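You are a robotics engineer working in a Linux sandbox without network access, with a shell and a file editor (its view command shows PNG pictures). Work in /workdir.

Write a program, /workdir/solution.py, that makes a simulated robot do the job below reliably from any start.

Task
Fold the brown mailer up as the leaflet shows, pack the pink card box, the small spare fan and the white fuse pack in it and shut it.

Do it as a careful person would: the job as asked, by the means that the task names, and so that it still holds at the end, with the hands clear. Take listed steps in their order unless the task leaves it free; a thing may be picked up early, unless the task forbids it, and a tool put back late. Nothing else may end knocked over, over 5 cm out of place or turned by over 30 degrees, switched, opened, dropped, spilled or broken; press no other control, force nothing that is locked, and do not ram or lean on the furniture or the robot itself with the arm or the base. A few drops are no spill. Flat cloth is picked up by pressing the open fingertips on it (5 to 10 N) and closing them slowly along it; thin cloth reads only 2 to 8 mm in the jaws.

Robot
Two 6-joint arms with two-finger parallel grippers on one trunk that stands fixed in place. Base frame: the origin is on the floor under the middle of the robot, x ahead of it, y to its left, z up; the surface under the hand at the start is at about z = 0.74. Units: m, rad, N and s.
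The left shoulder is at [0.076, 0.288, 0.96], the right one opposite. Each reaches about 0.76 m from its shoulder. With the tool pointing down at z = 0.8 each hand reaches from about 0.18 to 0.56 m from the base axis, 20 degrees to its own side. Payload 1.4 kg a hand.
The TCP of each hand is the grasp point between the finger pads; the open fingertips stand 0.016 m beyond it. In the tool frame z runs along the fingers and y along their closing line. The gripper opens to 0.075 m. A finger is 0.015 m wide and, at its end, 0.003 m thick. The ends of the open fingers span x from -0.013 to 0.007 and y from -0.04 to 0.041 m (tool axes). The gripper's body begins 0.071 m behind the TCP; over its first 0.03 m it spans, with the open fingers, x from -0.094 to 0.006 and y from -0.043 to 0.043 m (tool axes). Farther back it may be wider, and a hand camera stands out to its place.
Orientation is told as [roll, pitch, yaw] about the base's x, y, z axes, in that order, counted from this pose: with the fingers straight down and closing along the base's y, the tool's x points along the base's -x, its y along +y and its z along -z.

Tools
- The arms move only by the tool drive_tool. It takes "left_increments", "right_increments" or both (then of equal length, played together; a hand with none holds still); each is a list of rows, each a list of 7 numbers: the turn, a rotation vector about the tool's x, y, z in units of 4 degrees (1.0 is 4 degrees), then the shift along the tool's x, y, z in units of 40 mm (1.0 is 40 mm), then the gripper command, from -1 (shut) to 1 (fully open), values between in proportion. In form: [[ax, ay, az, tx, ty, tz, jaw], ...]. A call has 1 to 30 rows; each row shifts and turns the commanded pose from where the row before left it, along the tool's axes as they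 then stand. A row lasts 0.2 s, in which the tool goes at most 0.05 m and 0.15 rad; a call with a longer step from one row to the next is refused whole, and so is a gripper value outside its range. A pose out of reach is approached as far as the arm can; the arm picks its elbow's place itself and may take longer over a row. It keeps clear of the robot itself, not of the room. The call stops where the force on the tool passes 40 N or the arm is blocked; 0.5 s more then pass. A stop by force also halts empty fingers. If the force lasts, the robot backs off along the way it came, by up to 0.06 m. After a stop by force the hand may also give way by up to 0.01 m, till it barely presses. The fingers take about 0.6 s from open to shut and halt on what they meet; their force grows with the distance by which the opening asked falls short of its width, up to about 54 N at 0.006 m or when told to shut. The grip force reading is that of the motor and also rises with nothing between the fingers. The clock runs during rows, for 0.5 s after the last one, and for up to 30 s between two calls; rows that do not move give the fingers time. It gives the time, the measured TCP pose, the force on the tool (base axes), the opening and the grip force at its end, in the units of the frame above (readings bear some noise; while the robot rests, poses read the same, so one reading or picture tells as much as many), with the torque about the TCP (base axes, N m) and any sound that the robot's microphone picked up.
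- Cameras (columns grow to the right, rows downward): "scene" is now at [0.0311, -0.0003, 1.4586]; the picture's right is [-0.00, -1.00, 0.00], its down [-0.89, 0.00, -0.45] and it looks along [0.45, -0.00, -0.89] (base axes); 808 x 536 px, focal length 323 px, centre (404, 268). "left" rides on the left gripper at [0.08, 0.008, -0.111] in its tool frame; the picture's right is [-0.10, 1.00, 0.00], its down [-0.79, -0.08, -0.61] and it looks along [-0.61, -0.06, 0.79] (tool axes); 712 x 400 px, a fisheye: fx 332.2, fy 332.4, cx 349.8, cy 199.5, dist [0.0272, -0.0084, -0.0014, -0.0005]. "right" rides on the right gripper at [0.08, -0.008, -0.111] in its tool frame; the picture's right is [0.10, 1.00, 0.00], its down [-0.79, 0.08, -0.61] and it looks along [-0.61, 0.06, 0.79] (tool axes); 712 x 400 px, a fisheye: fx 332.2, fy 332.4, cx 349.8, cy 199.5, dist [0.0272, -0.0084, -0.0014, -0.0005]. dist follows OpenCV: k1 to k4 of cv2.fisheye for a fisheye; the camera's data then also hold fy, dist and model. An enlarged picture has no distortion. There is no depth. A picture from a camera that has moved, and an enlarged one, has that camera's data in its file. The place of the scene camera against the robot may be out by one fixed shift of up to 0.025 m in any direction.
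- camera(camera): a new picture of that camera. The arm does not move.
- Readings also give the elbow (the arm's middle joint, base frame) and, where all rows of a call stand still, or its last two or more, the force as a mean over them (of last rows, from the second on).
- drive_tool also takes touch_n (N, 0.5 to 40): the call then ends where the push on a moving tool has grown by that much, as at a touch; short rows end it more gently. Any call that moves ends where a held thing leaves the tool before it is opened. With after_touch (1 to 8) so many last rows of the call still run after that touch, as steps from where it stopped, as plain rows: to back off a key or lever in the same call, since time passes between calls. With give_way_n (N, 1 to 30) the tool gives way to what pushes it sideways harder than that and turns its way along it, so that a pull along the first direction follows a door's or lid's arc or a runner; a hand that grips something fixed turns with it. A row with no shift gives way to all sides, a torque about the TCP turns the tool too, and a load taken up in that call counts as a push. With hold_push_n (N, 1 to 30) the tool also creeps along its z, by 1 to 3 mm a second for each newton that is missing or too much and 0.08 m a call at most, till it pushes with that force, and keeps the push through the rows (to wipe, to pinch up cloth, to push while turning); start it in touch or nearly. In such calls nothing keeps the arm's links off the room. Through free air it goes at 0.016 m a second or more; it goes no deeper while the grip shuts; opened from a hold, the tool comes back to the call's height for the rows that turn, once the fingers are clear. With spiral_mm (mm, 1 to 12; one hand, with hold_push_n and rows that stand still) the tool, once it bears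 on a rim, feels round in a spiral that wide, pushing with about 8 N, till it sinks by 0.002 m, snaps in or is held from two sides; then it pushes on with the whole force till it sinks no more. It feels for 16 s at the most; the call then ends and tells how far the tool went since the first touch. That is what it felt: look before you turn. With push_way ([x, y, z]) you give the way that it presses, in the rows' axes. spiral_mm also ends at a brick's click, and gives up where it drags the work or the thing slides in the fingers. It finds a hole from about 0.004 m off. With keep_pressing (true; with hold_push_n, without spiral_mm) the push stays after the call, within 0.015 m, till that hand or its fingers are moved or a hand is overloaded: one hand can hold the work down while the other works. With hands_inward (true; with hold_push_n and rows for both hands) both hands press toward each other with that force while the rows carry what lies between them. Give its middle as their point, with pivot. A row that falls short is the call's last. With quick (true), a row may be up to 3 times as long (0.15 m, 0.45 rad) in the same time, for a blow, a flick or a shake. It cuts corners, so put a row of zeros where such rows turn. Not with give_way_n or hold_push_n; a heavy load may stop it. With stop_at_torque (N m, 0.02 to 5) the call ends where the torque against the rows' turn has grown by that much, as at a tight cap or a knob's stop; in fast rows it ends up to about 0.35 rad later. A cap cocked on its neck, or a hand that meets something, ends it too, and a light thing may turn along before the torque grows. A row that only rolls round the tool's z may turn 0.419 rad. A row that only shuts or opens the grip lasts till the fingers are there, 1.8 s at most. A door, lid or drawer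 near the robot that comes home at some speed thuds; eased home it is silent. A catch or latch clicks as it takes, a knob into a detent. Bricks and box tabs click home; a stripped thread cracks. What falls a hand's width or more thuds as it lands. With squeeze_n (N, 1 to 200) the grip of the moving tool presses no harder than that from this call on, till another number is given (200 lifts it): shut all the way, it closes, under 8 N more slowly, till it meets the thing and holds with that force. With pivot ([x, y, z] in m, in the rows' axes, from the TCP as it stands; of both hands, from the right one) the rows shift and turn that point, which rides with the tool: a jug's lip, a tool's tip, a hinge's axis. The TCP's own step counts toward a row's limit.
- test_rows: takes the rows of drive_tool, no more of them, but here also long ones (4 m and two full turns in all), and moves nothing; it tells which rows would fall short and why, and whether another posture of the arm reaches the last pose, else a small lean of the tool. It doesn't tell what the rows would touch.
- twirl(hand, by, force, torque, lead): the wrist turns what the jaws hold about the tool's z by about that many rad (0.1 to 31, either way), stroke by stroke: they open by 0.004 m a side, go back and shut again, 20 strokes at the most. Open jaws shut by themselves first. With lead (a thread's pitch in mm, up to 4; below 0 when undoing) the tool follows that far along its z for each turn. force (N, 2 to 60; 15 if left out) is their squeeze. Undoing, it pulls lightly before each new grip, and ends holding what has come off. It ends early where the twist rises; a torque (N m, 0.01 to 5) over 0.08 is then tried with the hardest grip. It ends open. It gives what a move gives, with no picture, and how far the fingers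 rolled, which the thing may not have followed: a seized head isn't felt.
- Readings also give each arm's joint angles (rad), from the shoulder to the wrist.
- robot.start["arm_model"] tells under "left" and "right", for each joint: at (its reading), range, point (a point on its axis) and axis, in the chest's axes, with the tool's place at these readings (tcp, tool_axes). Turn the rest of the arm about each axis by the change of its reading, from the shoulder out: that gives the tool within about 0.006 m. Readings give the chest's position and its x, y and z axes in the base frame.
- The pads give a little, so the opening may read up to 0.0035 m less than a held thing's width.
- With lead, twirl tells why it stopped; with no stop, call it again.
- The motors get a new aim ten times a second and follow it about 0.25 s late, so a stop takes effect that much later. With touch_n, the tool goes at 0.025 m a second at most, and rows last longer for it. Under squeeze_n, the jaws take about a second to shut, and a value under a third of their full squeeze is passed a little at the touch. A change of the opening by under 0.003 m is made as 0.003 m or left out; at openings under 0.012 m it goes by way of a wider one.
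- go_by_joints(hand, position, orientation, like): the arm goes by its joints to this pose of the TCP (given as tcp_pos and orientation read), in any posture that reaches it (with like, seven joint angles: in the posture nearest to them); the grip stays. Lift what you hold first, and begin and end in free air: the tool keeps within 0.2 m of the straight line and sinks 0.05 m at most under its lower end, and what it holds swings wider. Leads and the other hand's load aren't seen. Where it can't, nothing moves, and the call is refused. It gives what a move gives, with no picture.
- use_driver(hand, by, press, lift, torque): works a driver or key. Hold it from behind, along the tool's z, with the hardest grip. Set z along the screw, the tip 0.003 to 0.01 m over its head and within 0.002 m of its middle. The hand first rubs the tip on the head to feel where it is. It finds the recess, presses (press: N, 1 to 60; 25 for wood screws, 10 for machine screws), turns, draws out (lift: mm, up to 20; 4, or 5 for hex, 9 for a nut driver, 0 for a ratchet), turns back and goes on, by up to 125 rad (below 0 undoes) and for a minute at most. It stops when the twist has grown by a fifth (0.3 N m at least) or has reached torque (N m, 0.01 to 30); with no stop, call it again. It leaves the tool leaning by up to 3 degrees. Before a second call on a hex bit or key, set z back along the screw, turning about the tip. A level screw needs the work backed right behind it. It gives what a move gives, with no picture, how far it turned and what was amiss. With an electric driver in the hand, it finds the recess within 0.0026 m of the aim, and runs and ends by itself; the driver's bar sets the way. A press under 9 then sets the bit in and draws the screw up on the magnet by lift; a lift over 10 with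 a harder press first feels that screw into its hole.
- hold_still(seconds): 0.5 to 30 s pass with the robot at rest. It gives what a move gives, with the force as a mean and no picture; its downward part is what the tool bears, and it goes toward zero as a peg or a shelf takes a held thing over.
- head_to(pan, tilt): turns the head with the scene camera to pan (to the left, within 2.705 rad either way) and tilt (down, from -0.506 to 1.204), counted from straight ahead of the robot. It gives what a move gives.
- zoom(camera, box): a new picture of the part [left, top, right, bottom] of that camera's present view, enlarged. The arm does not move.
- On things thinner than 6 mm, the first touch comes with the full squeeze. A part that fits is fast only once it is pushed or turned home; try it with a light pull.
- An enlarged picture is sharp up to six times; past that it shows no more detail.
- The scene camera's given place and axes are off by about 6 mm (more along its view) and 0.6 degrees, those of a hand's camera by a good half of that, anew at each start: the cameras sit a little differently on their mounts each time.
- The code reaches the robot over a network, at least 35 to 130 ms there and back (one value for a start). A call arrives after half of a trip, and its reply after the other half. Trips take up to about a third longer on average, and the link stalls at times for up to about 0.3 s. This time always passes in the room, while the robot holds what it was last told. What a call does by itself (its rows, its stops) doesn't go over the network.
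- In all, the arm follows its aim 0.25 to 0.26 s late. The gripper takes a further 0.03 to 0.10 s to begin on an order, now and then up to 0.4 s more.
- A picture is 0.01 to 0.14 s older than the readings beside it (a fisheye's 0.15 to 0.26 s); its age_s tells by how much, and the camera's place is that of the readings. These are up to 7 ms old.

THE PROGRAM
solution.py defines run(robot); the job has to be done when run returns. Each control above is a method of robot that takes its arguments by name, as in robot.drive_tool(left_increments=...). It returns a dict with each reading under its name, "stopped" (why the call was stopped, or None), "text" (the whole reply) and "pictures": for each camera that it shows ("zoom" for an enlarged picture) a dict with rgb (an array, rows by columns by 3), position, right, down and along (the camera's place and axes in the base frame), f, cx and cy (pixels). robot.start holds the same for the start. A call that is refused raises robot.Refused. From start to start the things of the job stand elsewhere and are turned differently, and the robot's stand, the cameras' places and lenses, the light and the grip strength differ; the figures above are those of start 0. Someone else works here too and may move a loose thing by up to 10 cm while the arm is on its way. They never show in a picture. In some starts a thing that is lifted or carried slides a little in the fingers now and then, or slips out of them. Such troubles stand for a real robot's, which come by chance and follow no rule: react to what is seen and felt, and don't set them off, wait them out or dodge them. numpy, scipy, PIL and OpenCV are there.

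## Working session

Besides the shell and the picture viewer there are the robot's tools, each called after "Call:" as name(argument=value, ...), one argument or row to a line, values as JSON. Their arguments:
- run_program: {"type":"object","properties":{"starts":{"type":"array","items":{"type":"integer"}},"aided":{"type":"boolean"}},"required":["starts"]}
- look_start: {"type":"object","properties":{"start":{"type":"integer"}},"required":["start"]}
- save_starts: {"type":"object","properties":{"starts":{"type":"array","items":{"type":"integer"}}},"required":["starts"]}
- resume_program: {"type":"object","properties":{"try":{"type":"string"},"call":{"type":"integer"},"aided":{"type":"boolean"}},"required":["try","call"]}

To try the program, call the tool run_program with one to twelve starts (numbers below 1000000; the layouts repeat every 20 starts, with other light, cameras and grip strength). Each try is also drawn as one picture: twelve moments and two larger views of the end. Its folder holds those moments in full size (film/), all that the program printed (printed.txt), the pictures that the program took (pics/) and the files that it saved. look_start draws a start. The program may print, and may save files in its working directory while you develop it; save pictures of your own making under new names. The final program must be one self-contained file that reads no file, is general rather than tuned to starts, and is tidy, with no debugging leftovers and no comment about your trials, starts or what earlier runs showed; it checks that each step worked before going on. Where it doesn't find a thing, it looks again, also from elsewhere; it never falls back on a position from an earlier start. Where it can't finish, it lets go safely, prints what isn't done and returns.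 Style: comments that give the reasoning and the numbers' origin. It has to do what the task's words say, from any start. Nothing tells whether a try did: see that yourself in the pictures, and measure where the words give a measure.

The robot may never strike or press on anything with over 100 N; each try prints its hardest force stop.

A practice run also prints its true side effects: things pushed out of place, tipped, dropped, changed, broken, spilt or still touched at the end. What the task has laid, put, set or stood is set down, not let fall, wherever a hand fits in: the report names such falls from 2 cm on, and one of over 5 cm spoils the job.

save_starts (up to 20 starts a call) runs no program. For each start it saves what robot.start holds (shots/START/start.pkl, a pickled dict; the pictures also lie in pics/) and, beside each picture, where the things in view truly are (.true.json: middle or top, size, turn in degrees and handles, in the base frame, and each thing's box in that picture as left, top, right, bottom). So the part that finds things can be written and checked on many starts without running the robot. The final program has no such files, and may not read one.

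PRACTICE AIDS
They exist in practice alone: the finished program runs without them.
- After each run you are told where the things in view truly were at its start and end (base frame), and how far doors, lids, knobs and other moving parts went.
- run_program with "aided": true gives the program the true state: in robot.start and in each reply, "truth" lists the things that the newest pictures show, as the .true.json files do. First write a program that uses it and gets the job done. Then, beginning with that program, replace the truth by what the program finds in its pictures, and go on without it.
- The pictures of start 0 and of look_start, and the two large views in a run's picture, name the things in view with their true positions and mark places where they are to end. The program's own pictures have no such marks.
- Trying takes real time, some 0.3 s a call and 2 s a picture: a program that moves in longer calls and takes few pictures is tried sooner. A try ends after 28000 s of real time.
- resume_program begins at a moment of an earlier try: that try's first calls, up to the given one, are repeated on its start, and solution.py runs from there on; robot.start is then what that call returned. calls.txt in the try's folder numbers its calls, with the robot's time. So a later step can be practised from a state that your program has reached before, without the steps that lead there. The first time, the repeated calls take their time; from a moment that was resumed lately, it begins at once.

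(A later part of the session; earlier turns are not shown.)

View /workdir/pics/a.png

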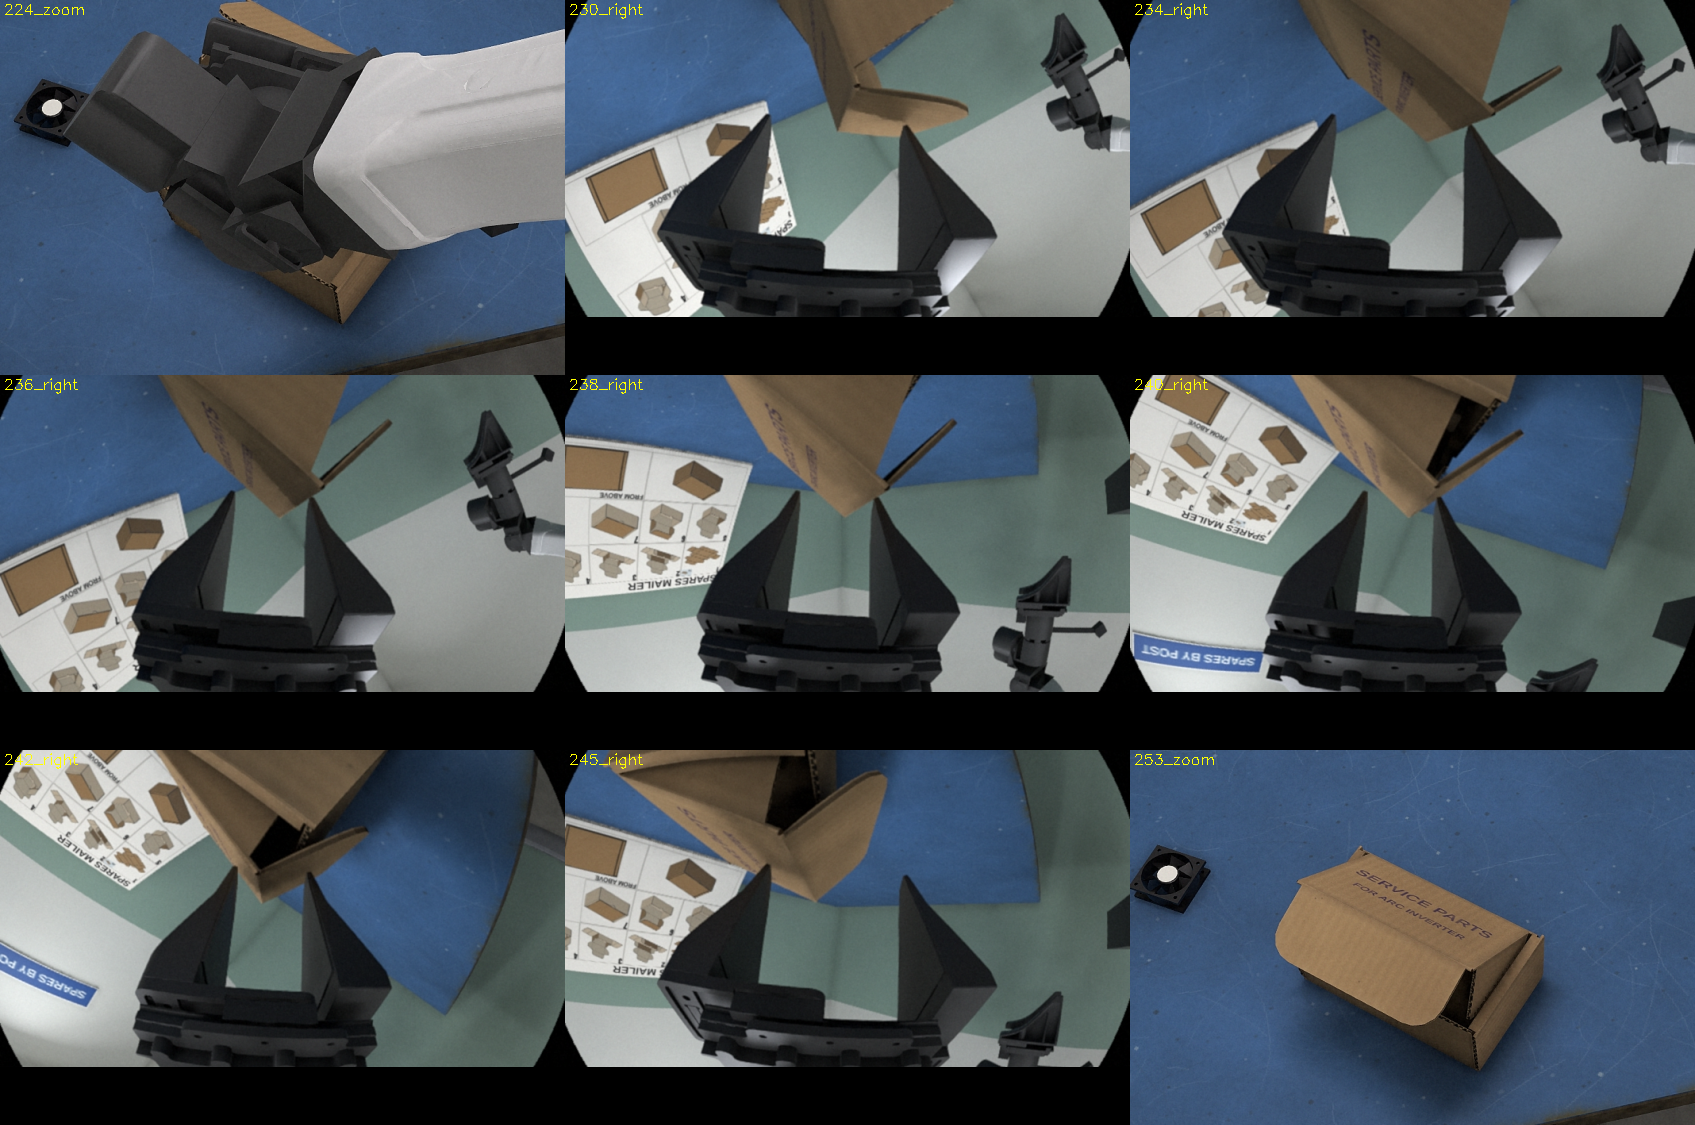

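```bash
cd /workdir && ls && wc -l *.py && cat mk.sh last.sh
```

```text
cal.pkl
calfix.py
chk.py
chk0.py
d1.py
d2.py
d_.py
dev.py
e_.py
ex0.py
exp.py
exp_close.py
geo.py
kin.py
last.sh
lib1.py
mk.sh
model.py
motion.py
old
opt.py
pics
plan0.py
runs
s1.py
s2.py
shots
sim.py
solution.py
start0
steps.py
vis0.py
     9 calfix.py
     3 chk.py
    61 chk0.py
    10 d1.py
     4 d2.py
     9 d_.py
    48 dev.py
    31 e_.py
    75 ex0.py
    34 exp.py
    34 exp_close.py
    20 geo.py
    45 kin.py
    90 lib1.py
    38 model.py
    93 motion.py
    12 opt.py
    25 plan0.py
    14 s1.py
    21 s2.py
    37 sim.py
   529 solution.py
   184 steps.py
    62 vis0.py
  1488 total
# sh mk.sh [run-number mark]  -> builds solution.py; with a mark embeds that checkpoint and prints the call to resume from
cat kin.py motion.py model.py chk0.py plan0.py dev.py steps.py exp.py > solution.py
if [ -n "$2" ]; then d=$(ls -d runs/$1_*); echo "CK='$(base64 -w0 $d/ck_$2.pkl)'" >> solution.py
python3 - $d $2 <<'P'
import sys
d,m=sys.argv[1:]; t=[float(l.split()[2]) for l in open(d+'/log.txt') if l.startswith('MARK '+m+' ')][0]
print(d,min(((abs(float(l.split()[1])-t),l.strip()) for l in open(d+'/calls.txt') if 'hold_still' in l))[1])
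P
fi
# usage: sh last.sh [ncols] [scale]  -> prints log of newest run, montage of its pics in pics/a.png
d=$(ls -dt runs/*/ | head -1); echo $d; cat $d/log.txt
python3 - "$d" ${1:-3} ${2:-0.6} ${3:-16} <<'P'
import sys,glob,cv2,numpy as np
f=[x for x in sorted(glob.glob(sys.argv[1]+'pics/*.png')) if '/000_' not in x][-int(sys.argv[4]):]
n=int(sys.argv[2]); s=float(sys.argv[3]); W,H=int(808*s),int(536*s); ims=[]
for x in f:
    a=cv2.imread(x); k=W/a.shape[1]; a=cv2.resize(a,None,fx=k,fy=k,interpolation=cv2.INTER_AREA); o=np.zeros((H,W,3),'u1'); o[:min(H,a.shape[0]),:min(W,a.shape[1])]=a[:H,:W]
    cv2.putText(o,x.split('/')[-1][:-4],(3,14),0,0.5,(0,255,255)); ims.append(o)
if ims:
    while len(ims)%n: ims.append(ims[0]*0)
    cv2.imwrite('pics/a.png',np.vstack([np.hstack(ims[i:i+n]) for i in range(0,len(ims),n)]))
P
```

```bash
cd /workdir && cat kin.py motion.py
```

```text
import re
import numpy as np
import cv2
from scipy.spatial.transform import Rotation
SIDE = {'left': 1, 'right': -1}
TABLE = 740.0
def turn(v): return cv2.Rodrigues(np.asarray(v, float))[0]
def rotvec(R): return Rotation.from_matrix(R).as_rotvec()
def rx(a): c, s = np.cos(a), np.sin(a); return np.array([[1, 0, 0], [0, c, -s], [0, s, c]])
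def ry(a): c, s = np.cos(a), np.sin(a); return np.array([[c, 0, s], [0, 1, 0], [-s, 0, c]])
def rz(a): c, s = np.cos(a), np.sin(a); return np.array([[c, -s, 0], [s, c, 0], [0, 0, 1]])
rad = np.radians
def sind(a): return np.sin(rad(a))
def cosd(a): return np.cos(rad(a))
def vec(*a): return np.array(a, float)
def axes(z, x=None, y=None):
    z = np.array(z, float); z /= np.linalg.norm(z)
    x = np.cross(y, z) if x is None else np.array(x, float)
    x -= z*(x@z); x /= np.linalg.norm(x)
    return np.c_[x, np.cross(z, x), z]
DOWN = np.diag([-1.0, 1.0, -1.0])
FLANGE = np.array([[0, 0, 1.], [0, 1, 0], [-1, 0, 0]])
LIMITS = np.array([[-2.5831, 3.0194], [-1.5359, 2.0595], [0.5, 3.0543], [-1.5359, 1.5359], [0.0349, 3.1067], [-2.0595, 2.0595]])
WRIST = vec(44, 0, 166.3)
def chain(hand, q):
    s = SIDE[hand]; B = rz(-s*q[0]); p1 = vec(60, 300*s, 960); p2 = p1+B@[20, 0, 0]
    A2 = B@ry(q[1]); p3 = p2+A2@[0, 0, 264]; A3 = A2@ry(q[2]-np.pi/2); p4 = p3+A3@[245, 0, 60]
    A4 = A3@ry(q[3]); w = p4+A4@[74, 0, 0]; A5 = A4@rz(s*(q[4]-np.pi/2)); R = A5@rx(-s*q[5])@FLANGE
    return w+R@WRIST, R, np.array([p1, p2, p3, p4, w, w]), np.array([[0, 0, -s], B[:, 1], B[:, 1], B[:, 1], s*A4[:, 2], -s*A5[:, 0]])
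def forward(hand, q): return chain(hand, q)[:2]
def inverse(hand, p, R):
    s = SIDE[hand]; w = p-R@WRIST-[60, 300*s, 960]; az = np.arctan2(w[1], w[0]); M = rz(-az)@R@FLANGE.T
    phi = np.arctan2(-M[2, 0], M[0, 0]); b = np.arcsin(np.clip(M[1, 0], -1, 1))
    if phi < -np.pi/2: phi += 2*np.pi
    N = (ry(phi)@rz(b)).T@M; c = np.arctan2(N[2, 1], N[1, 1])
    r = np.hypot(w[0], w[1])-20-74*np.cos(phi); z = w[2]+74*np.sin(phi)
    l1, l2 = 264, np.hypot(245, 60); d = (r*r+z*z-l1*l1-l2*l2)/(2*l1*l2); e = np.arccos(np.clip(d, -1, 1))
    q2 = np.arctan2(r, z)-np.arctan2(l2*np.sin(e), l1+l2*np.cos(e)); q3 = e+np.arctan2(60, 245)
    if d > 1: q3 = -d
    return np.array([-s*az, q2, q3, phi-q2-q3+np.pi/2, np.pi/2+s*b, -s*c])
def margin(q): return min((q-LIMITS[:, 0]).min(), (LIMITS[:, 1]-q).min())
def gravity(hand, q):
    p, R, P, A = chain(hand, q)
    lumps = [((P[1]+P[2])/2, 1.4, 1), ((P[2]+P[3])/2, 1.0, 2), ((P[3]+P[4])/2, 0.45, 3), (P[4]+R@[0, 0, 10], 0.4, 4), (P[4]+R@[8, 0, 85], 0.75, 5)]
    return np.array([sum(-9.81e-3*m*((c[1]-P[j, 1])*A[j, 0]-(c[0]-P[j, 0])*A[j, 1]) for c, m, k in lumps if k >= j) for j in range(6)])
FRICTION_LAG = vec(5, 15, 10, 10, 9, 8)*1e-3
STIFFNESS = vec(80, 80, 80, 10, 10, 10)
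SAG_SCALE = vec(1, 6, 5, 1.5, 0.5, 0.1)
class Trouble(Exception): pass
class Frame:
    def __init__(self, origin, R): self.origin, self.R = np.array(origin, float), R
    def point(self, p): return self.origin+self.R@np.array(p, float)
    def local(self, p): return (p-self.origin)@self.R
WORLD = Frame((0, 0, 0), np.eye(3))
def on_table(x, y, yaw): return Frame((x, y, TABLE), rz(rad(yaw)))
def tip_offset(finger, gap): return vec(0, finger*(max(gap, 0)/2+1.5), 16)
class Arm:
    def __init__(self, hand, reading):
        self.hand = hand; self.errors = np.zeros(18); self.gap = 75.; self.push = np.zeros(3)
        self.read(reading); self.sent = self.measured; self.lag = np.zeros(6); self.rebase()
    def read(self, reading):
        h = self.hand
        self.measured = (1000*np.array(reading[h+'_tcp_pos']), Rotation.from_euler('xyz', reading[h+'_orientation']).as_matrix()@DOWN)
        self.opening = 1000*reading[h+'_opening']; self.force = -np.array(reading[h+'_force'])
    def joint_error(self, q): return self.errors[:6]+self.errors[12:]*gravity(self.hand, q)/SAG_SCALE
    def actual(self):
        q = inverse(self.hand, *self.measured); return forward(self.hand, q+self.joint_error(q))
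    def rebase(self):
        self.goal = self.actual(); self.q = inverse(self.hand, *self.goal)
        self.lag = inverse(self.hand, *self.sent)-inverse(self.hand, *self.measured)
    def tip(self, finger=0):
        p, R = self.actual(); return p+R@tip_offset(finger, self.opening)
    def shortfall(self, way, finger=0):
        """force along a direction that would make up for what the tip lags behind its goal there"""
        p, R = self.goal; tip = p+R@tip_offset(finger, self.gap); _, _, P, A = chain(self.hand, inverse(self.hand, p, R))
        lever = np.cross(A, tip-P)@way; lag = (tip-self.tip(finger))@way
        return lag/(lever**2/STIFFNESS).sum()*1000, lag
    def plan(self, ways, frame=WORLD, step=20):
        """ways: dicts p (tip), R, gap, F, f (finger), step, n, joints"""
        out = []; (p, R0), gap0, F0 = self.goal, self.gap, self.push; f = 0
        for w in ways:
            fr = w.get('frame', frame); f = w.get('f', f); p0 = p+R0@tip_offset(f, gap0)
            p1 = fr.point(w['p']) if 'p' in w else p0+fr.R@w.get('by', np.zeros(3)); R1 = fr.R@w['R'] if 'R' in w else R0
            gap1 = w.get('gap', gap0); F1 = fr.R@np.array(w['F'], float) if 'F' in w else F0; a = rotvec(R0.T@R1)
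            if w.get('joints'):
                qa, qb = inverse(self.hand, p, R0), inverse(self.hand, p1-R1@tip_offset(f, gap1), R1)
                n = max(1, int(np.ceil(np.abs(qb-qa).max()/0.08)))
                while True:
                    L = [forward(self.hand, qa+(qb-qa)*k/n) for k in range(n+1)]
                    if all(np.linalg.norm(s[0]-t[0]) < 30 and np.linalg.norm(rotvec(s[1].T@t[1])) < 0.1 for s, t in zip(L, L[1:])): break
                    n += 1+n//5
                out += [(*s, gap1, F1, f) for s in L[1:]]
            else:
                n = w.get('n') or int(max(1, np.ceil(np.linalg.norm(p1-p0)/w.get('step', step)-1e-6), np.ceil(np.linalg.norm(a)/0.09), np.ceil(np.linalg.norm(F1-F0)/2.5)))
                n = max(n, int(np.ceil(np.linalg.norm(F1-F0)/2.5)))
                for k in np.arange(1, n+1)/n:
                    R = R0@turn(a*k); gap = gap0+(gap1-gap0)*k if f else gap1
                    out.append((p0+(p1-p0)*k-R@tip_offset(f, gap), R, gap, F0+(F1-F0)*k, f))
            p, R0, gap0, F0 = out[-1][:4]
        return out
    def rows(self, path):
        rows = []
        for p, R, gap, F, f in path:
            q = inverse(self.hand, p, R); _, _, P, A = chain(self.hand, q)
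            give = np.cross(A, p+R@tip_offset(f, gap)-P)@F/1000/STIFFNESS
            self.lag = np.clip(self.lag+2*(q+give-self.q), -FRICTION_LAG, FRICTION_LAG); self.q = q+give
            (p0, R0), (p1, R1) = self.sent, forward(self.hand, q-self.joint_error(q)+self.lag+give)
            rows.append([*map(float, np.degrees(rotvec(R0.T@R1))/4), *map(float, R0.T@(p1-p0)/40), float(np.clip(gap/37.5-1, -1, 1))])
            self.sent, self.goal, self.gap, self.push = (p1, R1), (p, R), gap, F
        return rows
class Body:
    def __init__(self, robot):
        self.robot = robot; self.reply = robot.start; self.arms = {h: Arm(h, robot.start) for h in SIDE}; self.sounds = []
    def note(self, reply):
        self.reply = reply
        for a in self.arms.values(): a.read(reply)
        self.sounds += re.findall(r'heard: (.*)', reply['text'])
        odd = [l for l in reply['text'].split('\n') if l.strip() and not l.startswith(('time:', 'left_', 'right_', 'chest ', 'head pan', 'left joints allow', 'right joints allow'))]
        if odd: say('   NOTE', *odd)
    def move(self, frame, ways, step=20, **options):
        paths = {h: self.arms[h].plan(w, frame, step) for h, w in ways.items()}
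        n = max(map(len, paths.values()))
        for h, path in paths.items():
            path += [path[-1]]*(n-len(path))
            m = [margin(inverse(h, *e[:2])) for e in path]
            if min(m) < 0.03: raise Trouble(f'out of reach for the {h} arm {np.argmin(m)}/{n} {inverse(h,*path[np.argmin(m)][:2])}')
        DEBUG(self, paths)
        i = 0
        while i < n:
            self.note(self.robot.drive_tool(**{h+'_increments': self.arms[h].rows(p[i:i+30]) for h, p in paths.items()}, **options))
            why = self.reply['stopped']
            if not why: i += 30; continue
            for h in paths: self.arms[h].sent = self.arms[h].measured
            if 'left the tool' not in why: raise Trouble('stopped: '+why)
            i += int(re.search(r'row (\d+)', why)[1])-1
            at = {h: p[max(i-1, 0)] for h, p in paths.items()}
            self.note(self.robot.drive_tool(**{h+'_increments': self.arms[h].rows([(p, R, gap, F*k, f) for k in np.linspace(0, 1, 7)]) for h, (p, R, gap, F, f) in at.items()}))
    def wait(self, seconds): self.note(self.robot.hold_still(seconds=seconds))
```

```bash
cd /workdir && cat model.py chk0.py plan0.py dev.py
```

```text
# mailer model, mm, origin on the table under the middle of the base
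CARD = 2.8
def _panels():
    a = np.radians(np.linspace(0, 90, 5))
    notch = [(11*np.cos(t), -115+11*np.sin(t)) for t in a]
    corner = [(53+20*np.cos(t), 250.5+20*np.sin(t)) for t in a]
    def both(half): return half+[(-u, v) for u, v in half[::-1] if abs(u) > 1e-6]
    ear = [(85, 54.8), (129.7, 55.2), (133.2, 59), (133.2, 97), (109.5, 111.3), (85, 113)]
    P = {'base': (None, 0, (0, 0), both([(88.2, -51.5), (88.2, 51.5)])),
         'front': ('base', 51.5, (0, -1), both([(86, -51.5), (86, -115)]+notch)),
         'back': ('base', 51.5, (0, 1), both([(86, 51.5), (86, 114.4)])),
         'lid': ('back', 114.4, (0, 1), both([(78, 114.4), (78, 214.1)])),
         'tuck': ('lid', 214.1, (0, 1), both([(73, 214.1)]+corner))}
    for n, s in (('R', 1), ('L', -1)):
        side = {'fear': ('front', 85, [(u, -v) for u, v in ear]), 'bear': ('back', 85, ear),
                'outer': ('base', 88.2, [(88.2, -53.3), (151.3, -53.3), (151.3, 53.3), (88.2, 53.3)]),
                'top': ('outer'+n, 151.3, [(151.3, -51), (158.1, -51), (158.1, 51), (151.3, 51)]),
                'inner': ('top'+n, 158.1, [(158.1, -49), (220.3, -46.3), (220.3, 46.3), (158.1, 49)]),
                'wing': ('lid', 77, [(77, 117.5), (89, 119.3), (99.5, 124), (116, 139), (131.7, 160.5), (131.7, 190), (77, 208)])}
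        for k, (parent, d, poly) in side.items():
            P[k+n] = (parent, d, (s, 0), [(s*u, v) for u, v in poly])
    out = {}
    for k, (parent, d, o, poly) in P.items():
        poly = np.array(poly, float)
        if np.sum(poly[:, 0]*np.roll(poly[:, 1], -1)-poly[:, 1]*np.roll(poly[:, 0], -1)) < 0: poly = poly[::-1]
        out[k] = (parent, np.array([d*o[0], d*o[1], 0.]), np.array([o[1], -o[0], 0.]), poly)
    return out
PANELS = _panels()
def frames(ang):
    """per panel (R, t): flat (u, v, w off the mid-plane) -> box frame"""
    F = {}
    for k, (parent, p, axis, _) in PANELS.items():
        if parent is None: F[k] = (np.eye(3), np.array([0, 0, CARD/2])); continue
        R, t = F[parent]; Q = turn(axis*np.radians(ang.get(k, 0)))
        F[k] = (R@Q, t+R@(p-Q@p))
    return F
def on(ang, k, u, v, w=0.):
    R, t = frames(ang)[k]; return R@np.array([u, v, w], float)+t
# offline clearance checks (dev only)
def _finger():
    Z=[16,3,-11,-30,-48,-58,-64]; XL=[-6,-19,-34,-54,-73,-94,-94]; TH=[3,5.5,8,14,20,20,20]; P=[]
    for z in [16,12,8,4,-1,-6,-12,-18,-25,-32,-40,-48,-56,-64]:
        xl=np.interp(-z,-np.array(Z),XL); t=np.interp(-z,-np.array(Z),TH)
        for x in np.linspace(xl,6.5,max(3,int((6.5-xl)/9)+1)): P+=[(x,0,z),(x,t,z)]
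        if t>7: P+=[(xl,t/2,z),(6.5,t/2,z)]
    return np.array(P)
FING=_finger(); NF=len(FING)
def spheres(h,q,gap):
    """mm, world; returns (n,4). first NF: finger +y, next NF: finger -y"""
    p,R,P,A=chain(h,q)
    L=[np.c_[(FING+[0,gap/2,0])*[1,s,1],np.zeros(NF)] for s in (1,-1)]
    L.append([(x,y,-76,14) for x in (-80,-62,-44,-26,-8) for y in (-30,-10,10,30)])
    L.append([(-44,0,z,31) for z in (-105,-130,-155)])
    L.append([(x,SIDE[h]*8*(x+20)/104,-118,r) for x,r in ((5,8),(20,8),(35,8),(50,8),(62,8),(84,20))])
    S=np.vstack(L).astype(float); S[:,:3]=S[:,:3]@R.T+p
    up=SIDE[h]*A[4]; ax=(P[4]-P[3])/74; fa=rz(-SIDE[h]*q[0])@ry(q[1]+q[2]-np.pi/2)[:,0]
    W=[(*(P[4]+55*up),42),(*P[4],36),(*(P[3]+40*up+30*ax),36),(*P[3],45)]+[(*(P[3]-fa*t),42) for t in np.linspace(30,240,7)]
    return np.vstack([S,W])
def sgap(A,B):
    a=np.r_[A[:2*NF:3],A[2*NF:]]; b=np.r_[B[:2*NF:3],B[2*NF:]]
    return (np.linalg.norm(a[:,None,:3]-b[None,:,:3],axis=2)-a[:,None,3]-b[None,:,3]).min()
def stand(S):
    return min((np.hypot(np.maximum(S[:,0]-162,0),np.maximum(S[:,2]-890,0))-S[:,3]).min(),(np.hypot(S[:,0],S[:,1])-S[:,3]-60).min())
def poly_d(poly,xy):
    a=poly; e=np.roll(poly,-1,0)-a; d=xy[:,None]-a; t=np.clip((d*e).sum(2)/(e*e).sum(1),0,1)
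    dist=np.linalg.norm(d-t[...,None]*e,axis=2).min(1)
    cr=((a[:,1]>xy[:,None,1])!=(a[:,1]+e[:,1]>xy[:,None,1]))&(d[...,0]<e[:,0]*d[...,1]/np.where(abs(e[:,1])<1e-9,1e-9,e[:,1]))
    return np.where(cr.sum(1)%2==1,0,dist)
def panel_d(F,S):
    """S in box frame -> {panel: distances}"""
    out={}
    for k,(R,t) in F.items():
        l=(S[:,:3]-t)@R; poly=PANELS[k][3]; lo,hi=poly.min(0),poly.max(0)
        d=np.linalg.norm(np.c_[np.maximum(np.maximum(lo-l[:,:2],l[:,:2]-hi),0),l[:,2]],axis=1)-S[:,3]; near=d<25
        if near.any(): d[near]=np.hypot(poly_d(poly,l[near,:2]),l[near,2])-S[near,3]
        out[k]=d-CARD/2
    return out
class Place:
    def __init__(s,x,y,yaw,R=None,z=0): s.c=np.array([x,y,740.+z]); s.R=rz(np.radians(yaw))@(np.eye(3) if R is None else R)
    def q(s,h,p,R,gap=0,f=0):
        Rw=s.R@R; return inverse(h,s.c+s.R@np.array(p,float)-Rw@[0,f*(gap/2+1.5),16],Rw)
    def box(s,S): return np.c_[(S[:,:3]-s.c)@s.R,S[:,3]]
def check(pl,h,p,R,gap=0,f=0,ang=None,other=None,skip=(),tipskip=(),F=None,near=14):
    q=pl.q(h,p,R,gap,f); m=margin(q); o={'joint':np.degrees(m)}
    if m<-0.3: return o,None
    S=spheres(h,q,gap); o['stand']=stand(S); big=np.r_[np.tile(FING[:,2]<0,2),np.ones(len(S)-2*NF,bool)]
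    o['table']=(S[big,2]-S[big,3]).min()-740
    if other is not None: o['hands']=sgap(S,other)
    if ang is not None or F is not None:
        B=pl.box(S); far=np.r_[np.tile(FING[:,2]<16-near,2),np.ones(len(S)-2*NF,bool)]
        for k,d in panel_d(F or frames(ang),B).items():
            if k in skip: o[k]=d[2*NF:].min()
            elif k in tipskip: o[k]=d[far].min()
            else: o[k]=d.min()
    return o,S
def brief(o,n=4): return ' '.join(f'{k}:{v:.0f}' for k,v in sorted(o.items(),key=lambda e:e[1])[:n])
def tool(az,tilt,roll):
    """box frame. az: where the hand stands seen from the tip (0=+u, -90=front); tilt from vertical; roll 0: camera on the hand's low side"""
    return rz(np.radians(az))@ry(np.radians(tilt))@np.diag([1.,-1,-1])@rz(np.radians(roll))
PARK = {h: dict(p=(250, 420*s, 934), R=DOWN, frame=WORLD) for h, s in SIDE.items()}
def room(b, h, pose, other):
    """least clearance (mm) of one arm from the other, the robot's stand, the table and the mailer"""
    q = inverse(h, *pose[:2]); m = margin(q)
    if m < 0.05: return 1000*(m-0.05)
    S = spheres(h, q, max(pose[2], 0)); c = min(sgap(S, other), stand(S), (S[:, 2]-S[:, 3]).min()-TABLE-10)
    B = np.c_[b.box.local(S[:, :3]), S[:, 3]]
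    return min(c, min(d.min() for d in panel_d(frames(b.ang), B).values()))
def travel(b, h, frame, goal):
    arm = b.arms[h]; o = b.arms['left' if h == 'right' else 'right']; other = spheres(o.hand, inverse(o.hand, *o.goal), max(o.gap, 0))
    goal = dict(goal, F=(0, 0, 0), joints=True); f = goal.get('f', 0); goal.setdefault('gap', arm.gap)
    p0, R0 = arm.goal; here = p0+R0@tip_offset(f, arm.gap); there, R1 = frame.point(goal['p']), frame.R@goal['R']
    def via(p, R): return dict(goal, p=p, R=R, frame=WORLD)
    routes = [[goal]]
    for d in (vec(0, 0, 60), vec(-30, 70*SIDE[h], 40), vec(0, 0, 120), vec(-60, 140*SIDE[h], 80)):
        routes += [[via(there+d, R1), goal], [via(here+d, R0), goal], [via(here+d, R0), via(there+d, R1), goal]]
    routes += [[dict(goal, **PARK[h]), goal]]
    enough = min(25, room(b, h, (p0, R0, arm.gap), other)-2, room(b, h, arm.plan([goal], frame)[-1], other)-2); best = (-1e9, None)
    for route in routes:
        if any(margin(inverse(h, *arm.plan([dict(w, joints=False, n=1)], frame)[-1][:2])) < 0.05 for w in route[:-1]): continue
        c = min(room(b, h, e, other) for e in arm.plan(route, frame))
        if c > best[0]: best = (c, route)
        if c >= enough: break
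    if best[0] < 12: say('   CLOSE', h, round(best[0]), round(enough), len(best[1]))
    b.move(frame, {h: best[1]})
CAL={(0, 'left'): [-0.0159, 0.0305, -0.0231, 0.0392, 0.0149, 0.0199, 0.002, -0.0002, -0.0019, 0.002, -0.0089, -0.0004, 0.0, -0.0057, 0.0039, 0.0147, -0.0047, -0.0043], (0, 'right'): [0.0013, -0.0486, 0.0361, -0.0502, -0.0191, 0.0235, 0.0057, -0.0011, -0.003, -0.001, 0.0018, 0.0008, 0.0, 0.0134, 0.007, 0.0094, 0.0126, -0.0005], (7, 'left'): [-0.0088, 0.0205, -0.0264, 0.0299, 0.01, 0.0248, 0.0007, -0.0024, -0.0028, -0.0063, -0.0002, 0.0002, -0.0, -0.0017, 0.0052, 0.015, -0.002, 0.0002], (7, 'right'): [-0.0079, -0.0208, 0.0133, -0.0206, -0.0213, -0.0009, -0.0041, 0.0048, -0.0042, 0.0056, 0.0014, -0.0015, -0.0, 0.0062, 0.007, 0.0062, 0.0027, 0.0003]}
import pickle
np.set_printoptions(precision=2,suppress=True,linewidth=200)
def say(*a):
    with open('log.txt','a') as f: print(*a,file=f)
def DEBUG(b,paths):
    n=max(map(len,paths.values())); g=[]
    for k in sorted(set(list(range(0,n,3))+[n-1])):
        S={h:spheres(h,inverse(h,*e[:2]),max(e[2],0)) for h in SIDE for e in [paths[h][k] if h in paths else (*b.arms[h].goal,b.arms[h].gap)]}
        g.append((sgap(S['left'],S['right']),min(stand(a) for a in S.values()),min((a[2*NF:,2]-a[2*NF:,3]).min() for a in S.values())-TABLE))
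    g=np.min(g,0)
    if g.min()<8: say('   TIGHT hands,stand,table',np.round(g))
TN={'front wall':'front','back wall':'back','lid':'lid','tuck flap':'tuck'}
for _n,_w in (('R','right'),('L','left')): TN.update({_w+' front ear':'fear'+_n,_w+' back ear':'bear'+_n,_w+' outer wall':'outer'+_n,_w+' wall top':'top'+_n,_w+' inner wall':'inner'+_n,_w+' lid wing':'wing'+_n})
class Dev(Body):
    def __init__(s,robot,start):
        super().__init__(robot); s.ang={}; s.T={}; s.shown={}; s.box=None
        for h,a in s.arms.items(): a.errors=np.array(CAL[start,h]); a.rebase()
        s.truth(robot.start); s.scene={k:v for k,v in robot.start['pictures']['scene'].items() if k!='rgb'}
    def note(s,r): super().note(r); s.truth(r)
    def truth(s,r):
        for t in r.get('truth',[]):
            n=t['name'].replace('brown mailer ',''); s.T[n]=t
            if n in TN: s.ang[TN[n]]=t['now']
            elif 'now' in t: s.ang[n]=t['now']
        m=s.T['brown mailer']; s.box=on_table(1000*m['centre'][0],1000*m['centre'][1],m['yaw']); s.M=(round(1000*m['centre'][0]),round(1000*m['centre'][1]),round(1000*m['centre'][2])-741,m['yaw'],m['tilt'])
    def rep(s,tag,*hs,f=0,frame=None):
        fr=frame or s.box; o=tag+' '
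        for h in hs: a=s.arms[h]; o+=f"{h[0]}{np.round(fr.local(a.tip(f))).astype(int).tolist()} g{a.opening:.0f} F{np.round(a.force@fr.R).astype(int).tolist()} ".replace(', ',',')
        st=dict(M=s.M,**{k:round(v) for k,v in s.ang.items()})
        say(o+' '.join(f'{k}={v}'.replace(' ','') for k,v in st.items() if s.shown.get(k,0)!=v)); s.shown=st
    def look(s,half=240,up=40):
        pic=s.scene
        d=(s.box.origin+[20,0,up])/1000-pic['position']; z=d@pic['along']
        u=pic['cx']+pic['f']*(d@pic['right'])/z; v=pic['cy']+pic['f']*(d@pic['down'])/z
        w=pic['f']*half/1000/z; hh=w*536/808
        r=s.robot.zoom(camera='scene',box=[int(u-w),int(v-hh),int(u+w),int(v+hh)]); s.truth(r); return r
    def snap(s,h): s.truth(s.robot.camera(camera=h))
    def park(s,*hs):
        s.move(WORLD,{h:[dict(p=(250,420*SIDE[h],934),R=DOWN,joints=True,F=(0,0,0))] for h in hs or SIDE})
    def mark(s,name):
        s.wait(0.5); say('MARK',name,s.reply['time'])
        pickle.dump(({h:a.__dict__ for h,a in s.arms.items()},s.ang,s.T,s.scene),open(f'ck_{name}.pkl','wb'))
def resumed(robot,start):
    import base64
    A,ang,T,scene=pickle.loads(base64.b64decode(CK)); s=Dev.__new__(Dev); Body.__init__(s,robot); s.ang,s.T,s.shown,s.scene=ang,T,{},scene
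    for h,a in s.arms.items(): a.__dict__.update(A[h])
    s.truth(robot.start); return s
```

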